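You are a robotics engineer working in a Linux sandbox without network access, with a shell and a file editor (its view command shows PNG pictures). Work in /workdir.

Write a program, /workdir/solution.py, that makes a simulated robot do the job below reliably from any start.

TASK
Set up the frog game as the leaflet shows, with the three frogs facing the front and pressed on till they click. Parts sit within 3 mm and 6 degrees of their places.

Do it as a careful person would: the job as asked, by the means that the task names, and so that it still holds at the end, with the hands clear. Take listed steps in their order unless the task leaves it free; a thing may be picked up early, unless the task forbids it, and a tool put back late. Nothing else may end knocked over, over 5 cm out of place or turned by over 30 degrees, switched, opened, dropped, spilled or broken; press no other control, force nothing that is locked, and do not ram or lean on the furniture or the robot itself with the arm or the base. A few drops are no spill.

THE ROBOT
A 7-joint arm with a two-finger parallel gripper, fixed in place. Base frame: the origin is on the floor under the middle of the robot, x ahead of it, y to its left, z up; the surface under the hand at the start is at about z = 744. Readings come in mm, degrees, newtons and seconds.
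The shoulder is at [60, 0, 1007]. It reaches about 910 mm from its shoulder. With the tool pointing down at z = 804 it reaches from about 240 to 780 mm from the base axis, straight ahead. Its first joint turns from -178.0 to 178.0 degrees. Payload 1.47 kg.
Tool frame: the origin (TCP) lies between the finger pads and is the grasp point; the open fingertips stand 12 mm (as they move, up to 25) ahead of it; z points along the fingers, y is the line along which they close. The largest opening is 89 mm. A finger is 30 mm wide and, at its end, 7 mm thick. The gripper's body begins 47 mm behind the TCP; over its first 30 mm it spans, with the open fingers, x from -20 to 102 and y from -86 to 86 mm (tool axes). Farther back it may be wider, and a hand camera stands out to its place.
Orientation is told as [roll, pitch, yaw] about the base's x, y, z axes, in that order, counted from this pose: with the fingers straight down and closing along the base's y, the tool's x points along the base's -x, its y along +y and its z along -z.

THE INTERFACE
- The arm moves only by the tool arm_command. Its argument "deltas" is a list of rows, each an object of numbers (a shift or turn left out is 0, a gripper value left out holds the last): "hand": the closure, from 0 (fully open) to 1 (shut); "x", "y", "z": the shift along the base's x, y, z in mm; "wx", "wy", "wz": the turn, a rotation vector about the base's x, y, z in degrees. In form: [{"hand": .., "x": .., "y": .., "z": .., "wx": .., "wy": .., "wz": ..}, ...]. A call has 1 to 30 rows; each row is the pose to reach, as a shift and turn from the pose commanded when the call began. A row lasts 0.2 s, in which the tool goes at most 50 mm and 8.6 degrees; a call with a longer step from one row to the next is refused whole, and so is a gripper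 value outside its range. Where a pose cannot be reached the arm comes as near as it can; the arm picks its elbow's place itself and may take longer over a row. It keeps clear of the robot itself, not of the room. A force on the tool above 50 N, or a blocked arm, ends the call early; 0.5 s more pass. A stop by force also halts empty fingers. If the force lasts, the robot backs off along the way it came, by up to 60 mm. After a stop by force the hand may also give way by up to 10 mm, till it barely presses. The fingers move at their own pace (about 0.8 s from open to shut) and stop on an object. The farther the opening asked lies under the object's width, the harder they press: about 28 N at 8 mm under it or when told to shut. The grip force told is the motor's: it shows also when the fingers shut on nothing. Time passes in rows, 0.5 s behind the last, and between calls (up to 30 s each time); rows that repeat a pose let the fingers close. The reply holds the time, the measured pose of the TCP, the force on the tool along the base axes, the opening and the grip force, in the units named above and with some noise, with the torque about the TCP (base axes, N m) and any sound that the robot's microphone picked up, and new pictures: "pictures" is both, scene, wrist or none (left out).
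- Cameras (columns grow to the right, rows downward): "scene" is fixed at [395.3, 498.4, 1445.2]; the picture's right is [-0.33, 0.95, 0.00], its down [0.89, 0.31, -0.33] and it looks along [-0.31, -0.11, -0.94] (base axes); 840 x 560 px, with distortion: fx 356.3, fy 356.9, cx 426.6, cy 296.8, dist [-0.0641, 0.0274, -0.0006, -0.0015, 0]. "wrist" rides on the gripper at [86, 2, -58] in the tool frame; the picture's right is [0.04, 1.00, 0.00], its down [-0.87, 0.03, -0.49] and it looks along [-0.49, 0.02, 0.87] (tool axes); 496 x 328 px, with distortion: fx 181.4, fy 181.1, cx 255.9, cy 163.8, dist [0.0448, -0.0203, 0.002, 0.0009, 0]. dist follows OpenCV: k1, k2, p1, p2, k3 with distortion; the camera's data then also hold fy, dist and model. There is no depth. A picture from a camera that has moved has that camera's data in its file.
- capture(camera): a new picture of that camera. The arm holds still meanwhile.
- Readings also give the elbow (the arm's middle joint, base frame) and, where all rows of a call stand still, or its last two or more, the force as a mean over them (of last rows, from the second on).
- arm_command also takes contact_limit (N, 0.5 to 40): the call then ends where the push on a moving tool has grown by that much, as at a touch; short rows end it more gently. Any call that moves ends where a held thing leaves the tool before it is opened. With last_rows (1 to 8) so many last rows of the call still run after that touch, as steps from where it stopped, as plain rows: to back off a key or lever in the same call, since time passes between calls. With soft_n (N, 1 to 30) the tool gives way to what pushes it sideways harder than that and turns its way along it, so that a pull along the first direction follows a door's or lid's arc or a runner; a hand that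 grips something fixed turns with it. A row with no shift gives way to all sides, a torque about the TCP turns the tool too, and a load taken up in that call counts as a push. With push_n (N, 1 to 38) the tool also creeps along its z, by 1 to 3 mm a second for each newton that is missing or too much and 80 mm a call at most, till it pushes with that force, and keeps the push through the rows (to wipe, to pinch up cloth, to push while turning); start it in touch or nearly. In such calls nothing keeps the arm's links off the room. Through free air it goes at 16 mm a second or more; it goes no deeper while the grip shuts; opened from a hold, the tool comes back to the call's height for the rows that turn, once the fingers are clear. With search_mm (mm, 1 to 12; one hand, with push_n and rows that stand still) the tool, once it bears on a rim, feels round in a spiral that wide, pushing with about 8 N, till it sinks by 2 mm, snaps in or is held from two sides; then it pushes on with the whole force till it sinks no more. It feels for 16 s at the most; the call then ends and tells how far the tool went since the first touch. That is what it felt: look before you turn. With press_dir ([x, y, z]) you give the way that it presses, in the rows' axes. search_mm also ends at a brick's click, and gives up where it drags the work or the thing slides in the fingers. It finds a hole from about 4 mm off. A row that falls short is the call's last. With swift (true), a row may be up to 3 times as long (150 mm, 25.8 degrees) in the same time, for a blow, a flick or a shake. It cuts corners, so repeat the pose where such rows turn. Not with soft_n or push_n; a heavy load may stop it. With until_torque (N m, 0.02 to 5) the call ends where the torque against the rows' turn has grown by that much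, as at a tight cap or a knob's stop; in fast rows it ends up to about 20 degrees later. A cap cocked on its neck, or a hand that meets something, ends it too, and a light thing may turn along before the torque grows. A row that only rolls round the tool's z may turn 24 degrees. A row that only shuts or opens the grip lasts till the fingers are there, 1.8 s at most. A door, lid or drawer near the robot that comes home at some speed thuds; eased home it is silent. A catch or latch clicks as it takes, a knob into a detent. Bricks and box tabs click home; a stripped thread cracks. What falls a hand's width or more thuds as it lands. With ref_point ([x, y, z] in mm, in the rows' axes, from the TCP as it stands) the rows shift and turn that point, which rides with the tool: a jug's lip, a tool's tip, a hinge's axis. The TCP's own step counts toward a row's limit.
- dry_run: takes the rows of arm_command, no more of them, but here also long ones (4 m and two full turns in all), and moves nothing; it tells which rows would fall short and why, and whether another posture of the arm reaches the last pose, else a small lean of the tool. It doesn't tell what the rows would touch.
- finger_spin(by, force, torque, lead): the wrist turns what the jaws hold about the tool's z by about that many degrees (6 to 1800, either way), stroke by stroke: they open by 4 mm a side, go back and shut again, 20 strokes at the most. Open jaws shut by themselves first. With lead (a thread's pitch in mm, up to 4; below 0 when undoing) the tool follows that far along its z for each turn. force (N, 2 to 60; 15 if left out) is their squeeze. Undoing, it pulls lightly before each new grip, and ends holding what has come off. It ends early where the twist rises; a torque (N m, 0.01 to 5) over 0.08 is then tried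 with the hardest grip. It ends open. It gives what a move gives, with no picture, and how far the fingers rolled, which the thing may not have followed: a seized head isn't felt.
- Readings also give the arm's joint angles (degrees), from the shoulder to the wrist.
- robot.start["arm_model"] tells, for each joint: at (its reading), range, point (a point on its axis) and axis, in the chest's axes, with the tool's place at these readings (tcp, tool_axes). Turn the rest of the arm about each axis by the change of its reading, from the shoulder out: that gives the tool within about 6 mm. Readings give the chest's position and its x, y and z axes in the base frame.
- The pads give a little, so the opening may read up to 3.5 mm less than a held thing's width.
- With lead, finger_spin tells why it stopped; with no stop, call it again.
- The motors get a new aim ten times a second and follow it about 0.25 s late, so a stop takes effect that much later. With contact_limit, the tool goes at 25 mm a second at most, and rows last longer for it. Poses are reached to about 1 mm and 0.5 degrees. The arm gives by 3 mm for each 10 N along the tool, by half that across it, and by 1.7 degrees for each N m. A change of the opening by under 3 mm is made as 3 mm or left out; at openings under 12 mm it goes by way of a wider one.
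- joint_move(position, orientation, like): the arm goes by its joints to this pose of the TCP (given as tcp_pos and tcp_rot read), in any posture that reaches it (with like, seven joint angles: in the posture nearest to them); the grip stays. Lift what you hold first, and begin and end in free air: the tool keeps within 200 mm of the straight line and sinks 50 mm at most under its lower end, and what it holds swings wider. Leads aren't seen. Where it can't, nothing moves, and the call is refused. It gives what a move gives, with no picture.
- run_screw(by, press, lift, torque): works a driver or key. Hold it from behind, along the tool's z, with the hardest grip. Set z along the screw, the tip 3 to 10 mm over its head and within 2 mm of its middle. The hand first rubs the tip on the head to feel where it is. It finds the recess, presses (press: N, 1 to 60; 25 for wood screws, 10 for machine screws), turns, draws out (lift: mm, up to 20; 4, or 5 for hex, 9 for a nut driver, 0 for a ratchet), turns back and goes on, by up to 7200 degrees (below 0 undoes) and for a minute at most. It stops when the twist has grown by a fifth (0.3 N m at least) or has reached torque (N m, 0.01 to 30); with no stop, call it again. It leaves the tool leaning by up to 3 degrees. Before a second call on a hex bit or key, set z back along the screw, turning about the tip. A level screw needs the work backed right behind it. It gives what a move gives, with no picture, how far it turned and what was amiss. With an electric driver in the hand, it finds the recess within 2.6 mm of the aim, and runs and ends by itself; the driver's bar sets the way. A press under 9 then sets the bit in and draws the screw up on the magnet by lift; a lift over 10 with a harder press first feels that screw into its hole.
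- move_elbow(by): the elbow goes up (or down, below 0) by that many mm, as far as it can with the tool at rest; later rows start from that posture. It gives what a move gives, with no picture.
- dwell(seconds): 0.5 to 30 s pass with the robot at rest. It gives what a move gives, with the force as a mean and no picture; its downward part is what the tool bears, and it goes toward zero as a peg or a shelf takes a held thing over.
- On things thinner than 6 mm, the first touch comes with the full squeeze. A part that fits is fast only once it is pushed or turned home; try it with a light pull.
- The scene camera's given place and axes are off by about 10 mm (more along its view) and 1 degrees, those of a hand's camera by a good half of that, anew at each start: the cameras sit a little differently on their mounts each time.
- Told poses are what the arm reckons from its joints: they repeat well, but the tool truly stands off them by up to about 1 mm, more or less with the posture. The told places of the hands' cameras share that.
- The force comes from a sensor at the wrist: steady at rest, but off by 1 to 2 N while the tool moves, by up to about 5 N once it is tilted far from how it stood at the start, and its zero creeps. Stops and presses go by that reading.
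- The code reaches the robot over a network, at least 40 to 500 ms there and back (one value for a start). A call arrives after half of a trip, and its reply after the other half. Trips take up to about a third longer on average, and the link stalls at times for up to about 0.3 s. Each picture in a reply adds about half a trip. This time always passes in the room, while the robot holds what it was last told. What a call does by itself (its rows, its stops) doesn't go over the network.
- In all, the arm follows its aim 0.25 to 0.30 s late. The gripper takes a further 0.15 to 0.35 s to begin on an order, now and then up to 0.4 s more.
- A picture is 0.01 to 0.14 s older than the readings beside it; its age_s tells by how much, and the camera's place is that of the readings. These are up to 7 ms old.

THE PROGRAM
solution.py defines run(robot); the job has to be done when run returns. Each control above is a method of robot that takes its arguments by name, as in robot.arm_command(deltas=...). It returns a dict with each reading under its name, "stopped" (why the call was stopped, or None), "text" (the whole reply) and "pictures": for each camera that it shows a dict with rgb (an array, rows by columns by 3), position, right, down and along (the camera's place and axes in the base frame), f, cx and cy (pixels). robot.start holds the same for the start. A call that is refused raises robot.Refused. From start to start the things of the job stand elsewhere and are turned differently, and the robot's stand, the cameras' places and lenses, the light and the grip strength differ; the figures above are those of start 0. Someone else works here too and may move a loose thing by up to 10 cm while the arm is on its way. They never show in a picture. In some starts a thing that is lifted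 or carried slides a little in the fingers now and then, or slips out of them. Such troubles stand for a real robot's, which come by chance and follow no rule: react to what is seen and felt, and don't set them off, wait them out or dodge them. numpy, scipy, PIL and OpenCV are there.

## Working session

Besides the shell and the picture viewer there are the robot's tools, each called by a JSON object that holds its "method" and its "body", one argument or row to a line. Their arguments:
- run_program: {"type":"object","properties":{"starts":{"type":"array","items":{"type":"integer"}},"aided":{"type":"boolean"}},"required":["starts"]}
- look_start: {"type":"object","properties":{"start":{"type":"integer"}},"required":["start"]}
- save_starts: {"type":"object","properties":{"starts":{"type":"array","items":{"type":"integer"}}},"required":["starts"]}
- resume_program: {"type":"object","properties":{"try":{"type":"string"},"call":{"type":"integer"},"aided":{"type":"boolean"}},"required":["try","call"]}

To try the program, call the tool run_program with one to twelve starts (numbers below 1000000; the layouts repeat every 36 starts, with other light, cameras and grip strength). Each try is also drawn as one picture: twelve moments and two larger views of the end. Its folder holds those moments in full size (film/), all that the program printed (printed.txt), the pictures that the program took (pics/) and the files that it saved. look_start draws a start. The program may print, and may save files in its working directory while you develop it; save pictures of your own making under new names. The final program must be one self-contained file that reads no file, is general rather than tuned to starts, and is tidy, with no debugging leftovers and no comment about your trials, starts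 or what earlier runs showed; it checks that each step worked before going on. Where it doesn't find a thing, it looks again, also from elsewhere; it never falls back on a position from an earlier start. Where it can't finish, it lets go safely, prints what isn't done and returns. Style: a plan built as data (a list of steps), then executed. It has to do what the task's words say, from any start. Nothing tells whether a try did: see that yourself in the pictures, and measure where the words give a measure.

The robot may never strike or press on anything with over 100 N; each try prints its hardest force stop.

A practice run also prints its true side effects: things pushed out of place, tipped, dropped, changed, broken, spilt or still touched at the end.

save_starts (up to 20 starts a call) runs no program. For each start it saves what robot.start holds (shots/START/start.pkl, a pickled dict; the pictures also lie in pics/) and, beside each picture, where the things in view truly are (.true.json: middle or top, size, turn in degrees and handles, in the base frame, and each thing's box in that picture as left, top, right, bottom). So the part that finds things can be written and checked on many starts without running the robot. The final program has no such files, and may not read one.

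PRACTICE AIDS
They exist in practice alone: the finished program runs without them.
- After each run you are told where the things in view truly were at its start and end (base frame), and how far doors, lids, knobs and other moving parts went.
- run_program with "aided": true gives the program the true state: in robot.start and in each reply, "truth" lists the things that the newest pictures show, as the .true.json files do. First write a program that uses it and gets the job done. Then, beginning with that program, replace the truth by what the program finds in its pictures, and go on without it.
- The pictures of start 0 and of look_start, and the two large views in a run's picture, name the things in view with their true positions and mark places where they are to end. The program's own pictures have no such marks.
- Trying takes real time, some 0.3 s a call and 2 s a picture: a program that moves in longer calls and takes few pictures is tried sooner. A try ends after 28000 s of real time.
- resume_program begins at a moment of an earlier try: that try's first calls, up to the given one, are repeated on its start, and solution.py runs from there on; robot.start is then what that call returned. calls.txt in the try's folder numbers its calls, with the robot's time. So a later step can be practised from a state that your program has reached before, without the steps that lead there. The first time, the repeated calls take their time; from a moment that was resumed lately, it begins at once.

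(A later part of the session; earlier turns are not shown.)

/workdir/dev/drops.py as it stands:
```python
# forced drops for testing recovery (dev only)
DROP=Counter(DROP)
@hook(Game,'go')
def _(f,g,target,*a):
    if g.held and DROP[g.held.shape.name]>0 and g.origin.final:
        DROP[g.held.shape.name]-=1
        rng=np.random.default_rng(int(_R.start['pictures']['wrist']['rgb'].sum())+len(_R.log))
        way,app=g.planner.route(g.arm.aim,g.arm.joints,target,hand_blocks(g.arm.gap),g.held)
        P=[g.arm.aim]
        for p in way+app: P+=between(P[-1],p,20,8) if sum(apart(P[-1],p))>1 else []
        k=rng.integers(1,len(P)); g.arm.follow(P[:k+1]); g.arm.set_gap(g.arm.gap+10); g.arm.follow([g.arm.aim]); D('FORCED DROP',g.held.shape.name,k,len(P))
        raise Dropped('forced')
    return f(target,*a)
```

```bash
cd /workdir && wc -l src/*.py && cat build.sh
```

```text
   28 src/00_head.py
   90 src/10_geometry.py
  233 src/20_shapes.py
  117 src/30_arm.py
  297 src/40_vision.py
  233 src/50_scene.py
  256 src/60_planner.py
  323 src/70_game.py
   27 src/80_plan.py
   37 src/90_run.py
 1641 total
#!/bin/sh
# build.sh [dev [extra python for the hooks]]
cd /workdir; cat src/*.py > solution.py
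if [ "$1" = dev ]; then { echo "HOOKS=r'''"; cat dev/hooks.py; echo "DROP=[]"; echo "$2"; cat dev/drops.py; echo "'''"; cat dev/wrap.py; } >> solution.py; fi
python3 -c "exec(open('solution.py').read())" && wc -l solution.py
```

```bash
cd /workdir && cat src/00_head.py src/10_geometry.py src/20_shapes.py src/30_arm.py
```

```text
"""Sets up the frog game: frogs, paddle wheel, arches, rings, back board and side boards.

The hand camera is calibrated on the holes of the game's base. Every part is located by fitting its outline to
several pictures, regripped on the table where it lies awkwardly, fitted by feel and then checked by eye.
Lengths are in mm, angles in degrees, and poses are 4 x 4 matrices.
"""
import itertools
from collections import Counter
from contextlib import suppress
from dataclasses import dataclass, field, replace

import cv2
import numpy as np
from scipy.spatial.transform import Rotation


class Trouble(Exception):
    """A step did not work out as planned."""


class NoWay(Trouble):
    """The hand can't get to a pose."""


class Dropped(Trouble):
    """The held part has left the fingers."""


# ---------------------------------------------------------------- geometry

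X, Y, Z = np.eye(3)


def unit(v):
    return np.asarray(v, float) / np.linalg.norm(v)


def turn(axis, degrees):
    return Rotation.from_rotvec(np.asarray(axis, float) * np.radians(degrees)).as_matrix()


def rotvec(rot):
    return Rotation.from_matrix(rot).as_rotvec(degrees=True)


def pose(position=(0, 0, 0), rot=np.eye(3)):
    out = np.eye(4)
    out[:3, :3], out[:3, 3] = rot, position
    return out


def twist(v):
    """The pose for a shift and a rotation vector."""
    return pose(v[:3], turn(v[3:6], 1))


def inverse(p):
    return pose(-p[:3, :3].T @ p[:3, 3], p[:3, :3].T)


def apply(p, points):
    return np.asarray(points) @ p[:3, :3].T + p[:3, 3]


def shifted(p, shift):
    return pose(p[:3, 3] + shift, p[:3, :3])


def nudged(p, v):
    """The pose shifted and turned about its own origin, in its parent's axes."""
    return pose(p[:3, 3] + v[:3], turn(v[3:6], 1) @ p[:3, :3])


def apart(a, b):
    """Distance and angle between two poses."""
    return np.linalg.norm(a[:3, 3] - b[:3, 3]), np.linalg.norm(rotvec(a[:3, :3].T @ b[:3, :3]))


def heading(v):
    return np.degrees(np.arctan2(v[1], v[0]))


def wrap(degrees):
    return (degrees + 180) % 360 - 180


def box(low, high):
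    return np.array(list(itertools.product(*zip(low, high))), float)


def rect(x, y, width, depth, z=0):
    return np.array([[x + i * width / 2, y + j * depth / 2, z] for i, j in ((-1, -1), (1, -1), (1, 1), (-1, 1))])


def disc(x, y, radius, z=0, corners=24):
    a = np.linspace(0, 2 * np.pi, corners, endpoint=False)
    return np.c_[x + radius * np.cos(a), y + radius * np.sin(a), np.full(corners, z)]


def ellipsoid(centre, radii, pitch=0, corners=150):
    k = np.arange(corners) + 0.5
    height, a = 1 - 2 * k / corners, np.pi * (1 + 5 ** 0.5) * k
    ball = np.c_[np.sqrt(1 - height ** 2) * np.cos(a), np.sqrt(1 - height ** 2) * np.sin(a), height]
    return (ball * radii) @ turn(X, pitch).T + centre


def least_squares(residuals, count, spread, prior, steps=2):
    """Robust Gauss-Newton from zero. `prior` gives further residuals that are not down-weighted."""
    v = np.zeros(count)
    r0, p0 = residuals(v), prior(v)
    jac = np.array([residuals(e) - r0 for e in np.eye(count) * 1e-3]).T * 1e3
    jac_prior = np.array([prior(e) - p0 for e in np.eye(count) * 1e-3]).T * 1e3
    for _ in range(steps):
        weighted = jac.T / (1 + ((r0 + jac @ v) / spread) ** 2) ** 2
        v = -np.linalg.solve(weighted @ jac + jac_prior.T @ jac_prior, weighted @ r0 + jac_prior.T @ p0)
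    return v, r0 + jac @ v


# ---------------------------------------------------------------- shapes, at nominal size; the front is -y

@dataclass
class Face:
    """Two opposite sides of a part that the fingers can close on."""
    axis: np.ndarray
    width: float
    patches: list  # sets of points, midway between the sides; the pads should cover some of each
    cost: float = 0


@dataclass(eq=False)
class Shape:
    name: str
    colour: str
    centre: np.ndarray                         # of its mass
    pieces: list                               # convex point sets that make up the outline
    blocks: np.ndarray                         # (low, high) corners of the boxes that enclose it
    faces: list = field(default_factory=list)
    rests: tuple = ((0, 0, -1),)               # the directions that can point down when it lies still
    likenesses: tuple = (np.eye(3),)           # turns that leave it the same
    raised: float = 0                          # the height of its origin when it stands upright
    holder: str = ""                           # what it waits in
    berths: tuple = ()                         # the slots of that holder in which it can be set down
    brim: tuple = (0, 0, 0)                    # x, z and slope of its top edge, where it is taken when it lies flat
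    slots: tuple = ()                          # where along y it takes other things
    saddle: float = 0                          # the height at which the fingertips bear when it is pressed on
    spins: bool = False                        # whether it turns freely about x in its place

    def __post_init__(self):
        self.centre, self.blocks = np.array(self.centre, float), np.array(self.blocks, float)
        self.points, self.corners = np.vstack(self.pieces), np.vstack([box(*block) for block in self.blocks])
        self.radius = np.linalg.norm(self.points - self.centre, axis=1).max()

    def scaled(self, k):
        return replace(self, centre=self.centre * k, pieces=[p * k for p in self.pieces], blocks=self.blocks * k,
                       faces=[replace(face, width=face.width * k, patches=[p * k for p in face.patches]) for face in self.faces],
                       raised=self.raised * k, brim=np.multiply(self.brim, (k, k, 1)), slots=np.multiply(self.slots, k), saddle=self.saddle * k)

    def alike(self, where):
        return [where @ pose(rot=rot) for rot in self.likenesses]

    def resting(self):
        """Its poses at rest on the plane z = 0, with the centre over the origin."""
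        for down in map(unit, self.rests):
            upright = down[2] < -0.999
            rot = np.eye(3) if upright else turn(unit(np.cross(Z, down)), np.degrees(np.arccos(-down[2])))
            yield pose(np.r_[-(rot @ self.centre)[:2], self.raised if upright else -(self.points @ rot[2]).min()], rot)


def patch(xs, ys, zs):
    """A grid of points; each argument is one value or a (first, last, count) range."""
    return np.stack(np.meshgrid(*(np.linspace(*a) if np.ndim(a) else float(a) for a in (xs, ys, zs))), -1).reshape(-1, 3)


def plate(outline):
    """A piece of 8 mm board that stands in the x-z plane."""
    return np.array([(x, y, z) for x, z in outline for y in (-4, 4)], float)


def tabs(offset, width):
    return [Face(X, width, [patch(x, (-3.5, 3.5, 8), (-TAB, -2, 7))], 3) for x in (-offset, offset)]


def frog(name, colour, k, width, depth):
    body = [ellipsoid((0, 2.6, 16), (17, 22.4, 14.4), -32.5), ellipsoid((0, -15.4, 23.9), (15.4, 15.4, 5.3), -7),
            ellipsoid((0, -7.8, 37.6), (15.9, 18.2, 5.7), -43.3)]
    for side in (-1, 1):
        body += [ellipsoid((15.9 * side, 10.8, 9.9), (8, 13.8, 8.9)),
                 ellipsoid((14 * side, -13.7, 11.4), (3, 4.6, 12.4), corners=60),
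                 ellipsoid((9.9 * side, -4.2, 42), (4.9, 4.9, 4.9), corners=60)]
    x, y = width / 2, depth / 2
    flanks = Face(X, 48 * k, [patch(0, (-14, 16, 12), (1, 11, 5)), patch(0, (8 * k, 14 * k, 4), (12 + 7 * k, 12 + 13 * k, 4))])
    jut = np.degrees((30.4 * k - y) / (9 + 25 * k))
    lip_and_heel = Face(turn(X, jut) @ Y, depth + 1, [p @ turn(X, -jut) + 7.5 * Z for p in (
        patch((-9, 9, 10), 0, (-3, 4, 5)), patch((-3, 3, 4), 0, (1.5 + 25 * k, 7.5 + 25 * k, 4)))], 3)
    crown_and_sole = Face(Z, 12 + 51 * k, [patch((-5, 5, 5), (-18 * k - 4, -18 * k + 10, 6), 6 + 25.5 * k)], 3)
    return Shape(name, colour, (0, 0, 3 + 18 * k), [box((-x, -y, 0), (x, y, 12))] + [p * k + 12 * Z for p in body],
                 [((-24 * k, -y, 0), (24 * k, y, 12 + 19 * k)), ((-17 * k, -31 * k, 12), (17 * k, 20 * k, 12 + 51 * k))],
                 [flanks, lip_and_heel, crown_and_sole],
                 ((0, 0, -1), (1, 0, 0.02), (-1, 0, 0.02), (0, 1, 0.16), (0, -1, -0.1), (0, 0.8, 0.61),
                  (0.97, -0.08, 0.22), (-0.97, -0.08, 0.22)), saddle=12 + 21 * k)


def arch():
    angles = np.radians(np.arange(0, 181, 15))
    bow = [plate([(r * np.cos(a), 14.4 + r * np.sin(a)) for r in (22, 34) for a in pair]) for pair in zip(angles, angles[1:])]
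    legs = [box((x - 6, -4, 0), (x + 6, 4, 14.4)) for x in (-28, 28)]
    return Shape("arch", "pale", (0, 0, 24), legs + bow, [((-34, -4, -TAB), (34, 4, 48.4))],
                 [Face(Y, 8, [patch((-13, 13, 8), 0, (28, 48, 8))]), Face(X, 68, [patch(0, (-3.5, 3.5, 8), (0, 20, 8))], 4)],
                 (*UPRIGHT_OR_FLAT, (0, 0.001, 1)), EITHER_WAY, TAB, "arch holder", (0, 1), (0, 48.4, 0))


def ring(name, colour):
    rims = [disc(0, 0, radius, z, 16) for radius in (7.6, 15.2) for z in (7.5, 9.7)]
    return Shape(name, colour, (0, 0, 5), [np.vstack([rim[[i - 1, i]] for rim in rims]) for i in range(16)],
                 [((-14.5, -14.5, 0), (14.5, 14.5, 10))], [Face(Y, 31, [patch((-5, 5, 5), 0, (1, 10, 10))])],
                 likenesses=tuple(turn(Z, a) for a in range(0, 360, 15)))


def holder(name, x, y, slots):
    corners = (-x, -y, 0), (x, y, HOLDER)
    return Shape(name, "maple", (0, 0, HOLDER / 2), [box(*corners)], [corners], likenesses=EITHER_WAY, slots=slots)


DECK = 70    # height of the base's top, which is its origin
HOLDER = 20  # height of the two holders
TAB = 14     # length of the tabs under the boards and arches
BACK_TOP = [(0, 115), (25, 114.5), (50, 113), (75, 110.3), (100, 106), (125, 99.6), (140, 93), (150, 85)]

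UPRIGHT_OR_FLAT = ((0, 0, -1), (0, 1, 0), (0, -1, 0))
EITHER_WAY = (np.eye(3), turn(Z, 180))

SMALL_FROG = frog("green frog", "green", 0.72, 34, 38.2)
LARGE_FROG = frog("gold frog", "gold", 1, 46.4, 52.4)
WHEEL = Shape("paddle wheel", "red", (0, 0, 0), [box((-19, -18, -1.6), (19, 18, 1.6)) @ turn(X, a) for a in (45, -45)],
              [((-19, -14, -14), (19, 14, 14)), ((-31, -2.5, -2.5), (31, 2.5, 2.5))],
              [Face(Y, 27.7, [patch((-13, 13, 8), 0, (-13.5, 12, 14))]), Face(X, 62, [patch(0, (-6, 6, 4), (-6, 6, 4))], 2.5)],
              likenesses=EITHER_WAY, raised=13.9, spins=True)
ARCH = arch()
GOLD_RING = ring("gold ring", "gold")
SILVER_RING = ring("silver ring", "pale")
BACK_BOARD = Shape("back board", "gold", (0, 0, 54), [plate([(-150, 18), (150, 18)] + BACK_TOP + [(-x, z) for x, z in BACK_TOP[1:]])],
                   [((-150, -4, 0), (150, 4, 102)), ((-115, -4, -TAB), (115, 4, 115))],
                   [Face(Y, 8, [patch((-13, 13, 8), 0, (70, 100, 10))])] + tabs(90, 40),
                   UPRIGHT_OR_FLAT, EITHER_WAY, TAB, "board holder", brim=(0, 115, 0))
SIDE_BOARD = Shape("side board", "blue", (12, 0, 29), [plate([(-82, 0), (82, 0), (82, 75), (58, 75), (-82, 29.5)])],
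                   [((-82, -4, 0), (20, 4, 62)), ((20, -4, 0), (82, 4, 75)), ((-65, -4, -TAB), (65, 4, 0))],
                   [Face(Y, 8, [patch((-6, 20, 8), 0, (26, 52, 10)) + (x, 0, x / 3)], abs(x) / 20) for x in (0, -22, -44, 30)] + tabs(50, 30),
                   UPRIGHT_OR_FLAT, raised=TAB, holder="board holder", berths=(1,), brim=(8, 58.7, 18))
ARCH_HOLDER = holder("arch holder", 45, 42, (-24, 24))
BOARD_HOLDER = holder("board holder", 125, 78, (-58, 0, 58))
LEAFLET = Shape("leaflet", "pale", (0, 0, 40), [box((-200, 0, 0), (200, 1, 306))], [((-205, -3, 0), (205, 140, 311))],
                rests=((0, 0.57, -0.82),))

PEGS = [(-82, 52), (0, 48), (82, 52)]
POSTS = [(-112, -94), (112, -94)]
HOLES = ([rect(x, 102, 40.8, 8.8) for x in (-90, 90)] + [rect(x, y, 8.8, 30.8) for x in (-146, 146) for y in (-40, 60)]
         + [disc(x, y, 18.1) for x, y in ((-75, -25), (0, -40), (75, -25))]
         + [rect(x, -25, 8.8, 8.8) for x in (-103, -47, 47, 103)])
LABELS = [rect(x, y, 34.4, 16.4) for x, y in ((-60, -59.2), (0, -84.2), (60, -59.2))]
BASE = Shape("base", "wood", (0, 0, 0), [rect(0, 0, 320, 229.6)] + HOLES + LABELS,
             [((-160, -115, -DECK), (160, 115, 0))] + [((x - 6, y - 6, 0), (x + 6, y + 6, 36)) for x, y in POSTS]
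             + [((x - 3, -49, 0), (x + 3, -31, 36)) for x in (-24, 24)]
             + [((x - 5, y - 5, 0), (x + 5, y + 5, 10)) for x, y in PEGS])
TRIMMINGS = replace(BASE, pieces=LABELS + [box(*block) for block in BASE.blocks[1:]])
BODY = replace(BASE, pieces=[box(*BASE.blocks[0])])

ROUGH_TABLE = 744                            # its height, until it is measured
CAMERA = np.array([88.0, 0, -58])            # about where the hand camera sits on the tool
GAZE = np.array([-0.42, 0, 0.907])           # a line of sight that passes over the fingers
OPEN = 89
HAND = [((-22, -53, -77), (22, 53, -46)), ((-40, -58, -150), (40, 58, -75)), ((-58, -22, -120), (-25, 22, -76)),
        ((-47, -65, -200), (47, 65, -150)), ((-60, -60, -300), (60, 60, -200)),
        ((58, -28, -90), (119, 28, -39)), ((30, -13, -133), (83, 13, -70))]


def fingertip(gap):
    """How far the fingertips stand ahead of the TCP; they swing on 55 mm links."""
    return np.sqrt(55 ** 2 - (gap / 2 - 9) ** 2) - 30


def hand_blocks(gap, shut=None):
    """Boxes round the gripper in the tool frame, covering the fingers' way from `gap` down to `shut`."""
    shut = gap if shut is None else shut
    inner, half, tip, root = shut / 2, gap / 2, fingertip(np.clip(18, shut, gap)), fingertip(gap)
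    side = np.array([((-12.5, inner, root - 4), (12.5, half + 7, tip)), ((-15.5, inner, root - 40), (15.5, half + 7, tip - 3)),
                     ((-12, inner + 3, root - 52), (12, half + 15, tip - 18)),
                     ((-14, inner + 3, root - 68), (14, half + 34, tip - 45)), ((-14, 15, -76), (14, max(half + 42, 62), tip - 58))])
    return np.vstack([side, side * (1, -1, 1), HAND])


def solids(where, blocks):
    """Oriented boxes as (centres, axes, half sizes); `where` may be one pose or a stack of them."""
    rot = where[..., None, :3, :3]
    centres = (rot @ blocks.mean(1)[..., None])[..., 0] + where[..., None, :3, 3]
    halves = np.abs(blocks[:, 1] - blocks[:, 0]) / 2
    return centres, np.broadcast_to(rot, centres.shape + (3,)), np.broadcast_to(halves, centres.shape)


def joined(groups):
    return tuple(np.concatenate(column) for column in zip(*groups))


def clearance(moving, fixed, enough=30.0):
    """For each stack entry of `moving`, a lower bound on its distance from `fixed`, by separating axes."""
    out = np.full(len(moving[0]), enough)
    local = np.einsum("pmfi,fij->pmfj", moving[0][:, :, None] - fixed[0], fixed[1], optimize=True)
    rough = np.linalg.norm(np.maximum(np.abs(local) - fixed[2], 0), axis=-1) - np.linalg.norm(moving[2], axis=-1)[..., None]
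    p, m, f = np.nonzero(rough < enough)
    if len(p):
        a, b = moving[1][p, m].swapaxes(1, 2), fixed[1][f].swapaxes(1, 2)
        axes = np.concatenate([a, b, np.cross(a[:, :, None], b[:, None]).reshape(-1, 9, 3)], 1)
        axes /= np.linalg.norm(axes, axis=-1, keepdims=True) + 1e-9
        gaps = (np.abs(axes @ (moving[0][p, m] - fixed[0][f])[..., None]) - np.abs(axes @ moving[1][p, m]) @ moving[2][p, m, :, None]
                - np.abs(axes @ fixed[1][f]) @ fixed[2][f, :, None])[..., 0]
        np.minimum.at(out, p, np.where(np.linalg.norm(axes, axis=-1) > 0.5, gaps, -np.inf).max(1))
    return out


def hidden(eye, points, fixed):
    """Which points have a box on their line of sight, clearly in front of them."""
    centres, axes, halves = fixed
    lengths = np.linalg.norm(points - eye, axis=1)
    rays = (points - eye) / lengths[:, None]
    r, f = np.nonzero(np.maximum(rays @ (centres - eye).T, 0) ** 2 >= ((centres - eye) ** 2 - halves ** 2).sum(1))
    slope = 1 / (np.einsum("ni,nij->nj", rays[r], axes[f]) + 1e-9)
    middle, extent = np.einsum("fi,fij->fj", centres - eye, axes)[f] * slope, halves[f] * np.abs(slope)
    enter, leave = (middle - extent).max(1), (middle + extent).min(1)
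    return np.bincount(r[(enter < leave) & (enter > 0) & (enter < lengths[r] - 3)], minlength=len(points)) > 0


@dataclass(eq=False)
class Thing:
    shape: Shape
    pose: np.ndarray

    @property
    def centre(self):
        return apply(self.pose, self.shape.centre)

    @property
    def solids(self):
        return solids(self.pose, self.shape.blocks)

    @property
    def slots(self):
        return [self.pose @ pose((0, y, self.shape.blocks[0, 1, 2])) for y in self.shape.slots]

    def is_under(self, points):
        return (np.abs(apply(inverse(self.pose), points)[..., :2]) < self.shape.blocks[0, 1, :2]).all(-1)


# ---------------------------------------------------------------- the arm

DOWN = np.diag([-1.0, 1.0, -1.0])


class Kinematics:
    """The arm's joints, for stacks of poses, with the elbow up and the wrist bent one way."""

    def __init__(self, start):
        model, chest = start["arm_model"], np.array(start["chest position"])
        self.zero = np.array(model["at"])
        self.pivots = np.array(model["point"]) + chest
        self.axes = np.array([unit(a) for a in model["axis"]])
        self.tool = pose(model["tcp"] + chest, Rotation.from_matrix(np.transpose(model["tool_axes"])).as_matrix())
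        self.low, self.high = (np.array(model["range"]) + (14, -14)).T
        self.low[3], self.high[3], self.low[5], self.low[6], self.high[6] = 8, 178, 14, -180, 180
        self.shoulder = self.pivots[1]

    def forward(self, joints):
        """Tool poses, and the pivots and axes of the joints."""
        angles = np.radians(joints - self.zero)[..., None, None]
        cross = np.cross(np.eye(3), self.axes[:, None])
        turns = np.eye(3) + np.sin(angles) * cross + (1 - np.cos(angles)) * (cross @ cross)
        chain, pivots, axes = np.tile(np.eye(4), (len(joints), 1, 1)), [], []
        for i, (pivot, axis) in enumerate(zip(self.pivots, self.axes)):
            pivots.append(chain[:, :3, :3] @ pivot + chain[:, :3, 3])
            axes.append(chain[:, :3, :3] @ axis)
            chain[:, :3, :3] = chain[:, :3, :3] @ turns[:, i]
            chain[:, :3, 3] = pivots[-1] - chain[:, :3, :3] @ pivot
        return chain @ self.tool, np.stack(pivots, 1), np.stack(axes, 1)

    def solve(self, targets):
        """Joint angles for the poses, and which of the poses are in easy reach."""
        targets = np.asarray(targets)
        wrist = targets[:, :3, 3] - 247 * targets[:, :3, 2]
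        joints = np.tile([0.0, 30, 0, 90, 0, 60, 0], (len(targets), 1))
        joints[:, 0] = heading((wrist - self.shoulder).T)
        used = [0, 1, 3, 4, 5]
        for _ in range(22):
            tools, pivots, axes = self.forward(joints)
            along = tools[:, :3, 2]
            here = tools[:, :3, 3] - 247 * along
            error = np.hstack([(wrist - here) / 200, targets[:, :3, 2] - along])
            jac = np.concatenate([np.cross(axes, here[:, None] - pivots) / 200, np.cross(axes, along[:, None])], 2)[:, used]
            step = np.degrees(np.linalg.solve(jac @ jac.swapaxes(1, 2) + 1e-3 * np.eye(5), jac @ error[..., None])[..., 0])
            joints[:, used] += step / np.maximum(1, np.abs(step).max(1, keepdims=True) / 25)
            joints[:, 3], joints[:, 5] = np.maximum(joints[:, 3], 2), np.maximum(joints[:, 5], 5)
        roll = self.forward(joints)[0][:, :3, :3].swapaxes(1, 2) @ targets[:, :3, :3]
        joints[:, 6] = heading(roll[:, :, 0].T)
        return joints, (np.linalg.norm(error, axis=1) < 2e-3) & (joints > self.low).all(1) & (joints < self.high).all(1)


def between(a, b, length, angle):
    """Poses on the straight way from a to b, in steps no longer than given; b is the last."""
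    way = np.r_[b[:3, 3] - a[:3, 3], rotvec(b[:3, :3] @ a[:3, :3].T)]
    count = int(max(np.linalg.norm(way[:3]) / length, np.linalg.norm(way[3:]) / angle)) + 1
    return [nudged(a, way * (i + 1) / count) for i in range(count)]


class Arm:
    """Moves to absolute poses and keeps the newest readings."""

    def __init__(self, robot):
        self.robot = robot
        self.clicks = []  # where the tool was at each click
        self.read(robot.start)
        self.aim = self.pose

    def read(self, reply):
        self.pose = pose(reply["tcp_pos"], Rotation.from_euler("xyz", reply["tcp_rot"], degrees=True).as_matrix() @ DOWN)
        self.joints = np.array(reply["joint angles"])
        self.gap = reply["finger_gap"]
        self.force = np.array(reply["force"])
        if any(sound in str(reply.get("heard")) for sound in ("snap", "click")):
            self.clicks.append(self.pose[:3, 3])

    def follow(self, waypoints, gap=None, pace=45, rest=1, **options):
        """Goes through the poses. Returns why it stopped short, or None."""
        poses = []
        for point in waypoints:
            poses += between(poses[-1] if poses else self.aim, point, pace, 8.3)
        poses += poses[-1:] * rest
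        for first in range(0, len(poses), 30):
            chunk = poses[first:first + 30]
            ways = [np.r_[p[:3, 3] - self.aim[:3, 3], rotvec(p[:3, :3] @ self.aim[:3, :3].T)].round(4) for p in chunk]
            grip = {} if gap is None else {"hand": float(np.clip(1 - gap / OPEN, 0, 1))}
            rows = [dict(zip(("x", "y", "z", "wx", "wy", "wz"), way.tolist()), **grip) for way in ways]
            try:
                reply = self.robot.arm_command(deltas=rows, **options)
            except self.robot.Refused as refusal:
                raise Trouble(f"the move was refused ({refusal})") from None
            self.read(reply)
            stop = reply["stopped"] or ("out of reach" if "out of reach" in reply["text"] else None)
            self.aim = self.pose if stop or "push_n" in options else chunk[-1]
            if stop and "left the tool" in stop:
                raise Dropped("it slipped out of the fingers")
            if stop:
                return stop.split(";")[0]
        return None

    def move(self, waypoints, within=(1.8, 1.0), **options):
        """Goes through free air, and corrects what error is left."""
        for _ in range(4):
            stop = self.follow(waypoints, **options)
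            if stop or np.linalg.norm(self.force) > 11:
                raise Trouble(f"the hand was held up ({stop or 'by a force'})")
            if np.all(np.less(apart(self.pose, self.aim), within)):
                return
            self.aim, waypoints = self.pose, waypoints[-1:]

    def set_gap(self, gap):
        self.follow([self.aim], gap=gap, rest=0)

    def clicked_at(self, point):
        return any(np.linalg.norm((place - point)[:2]) < 35 for place in self.clicks)
```

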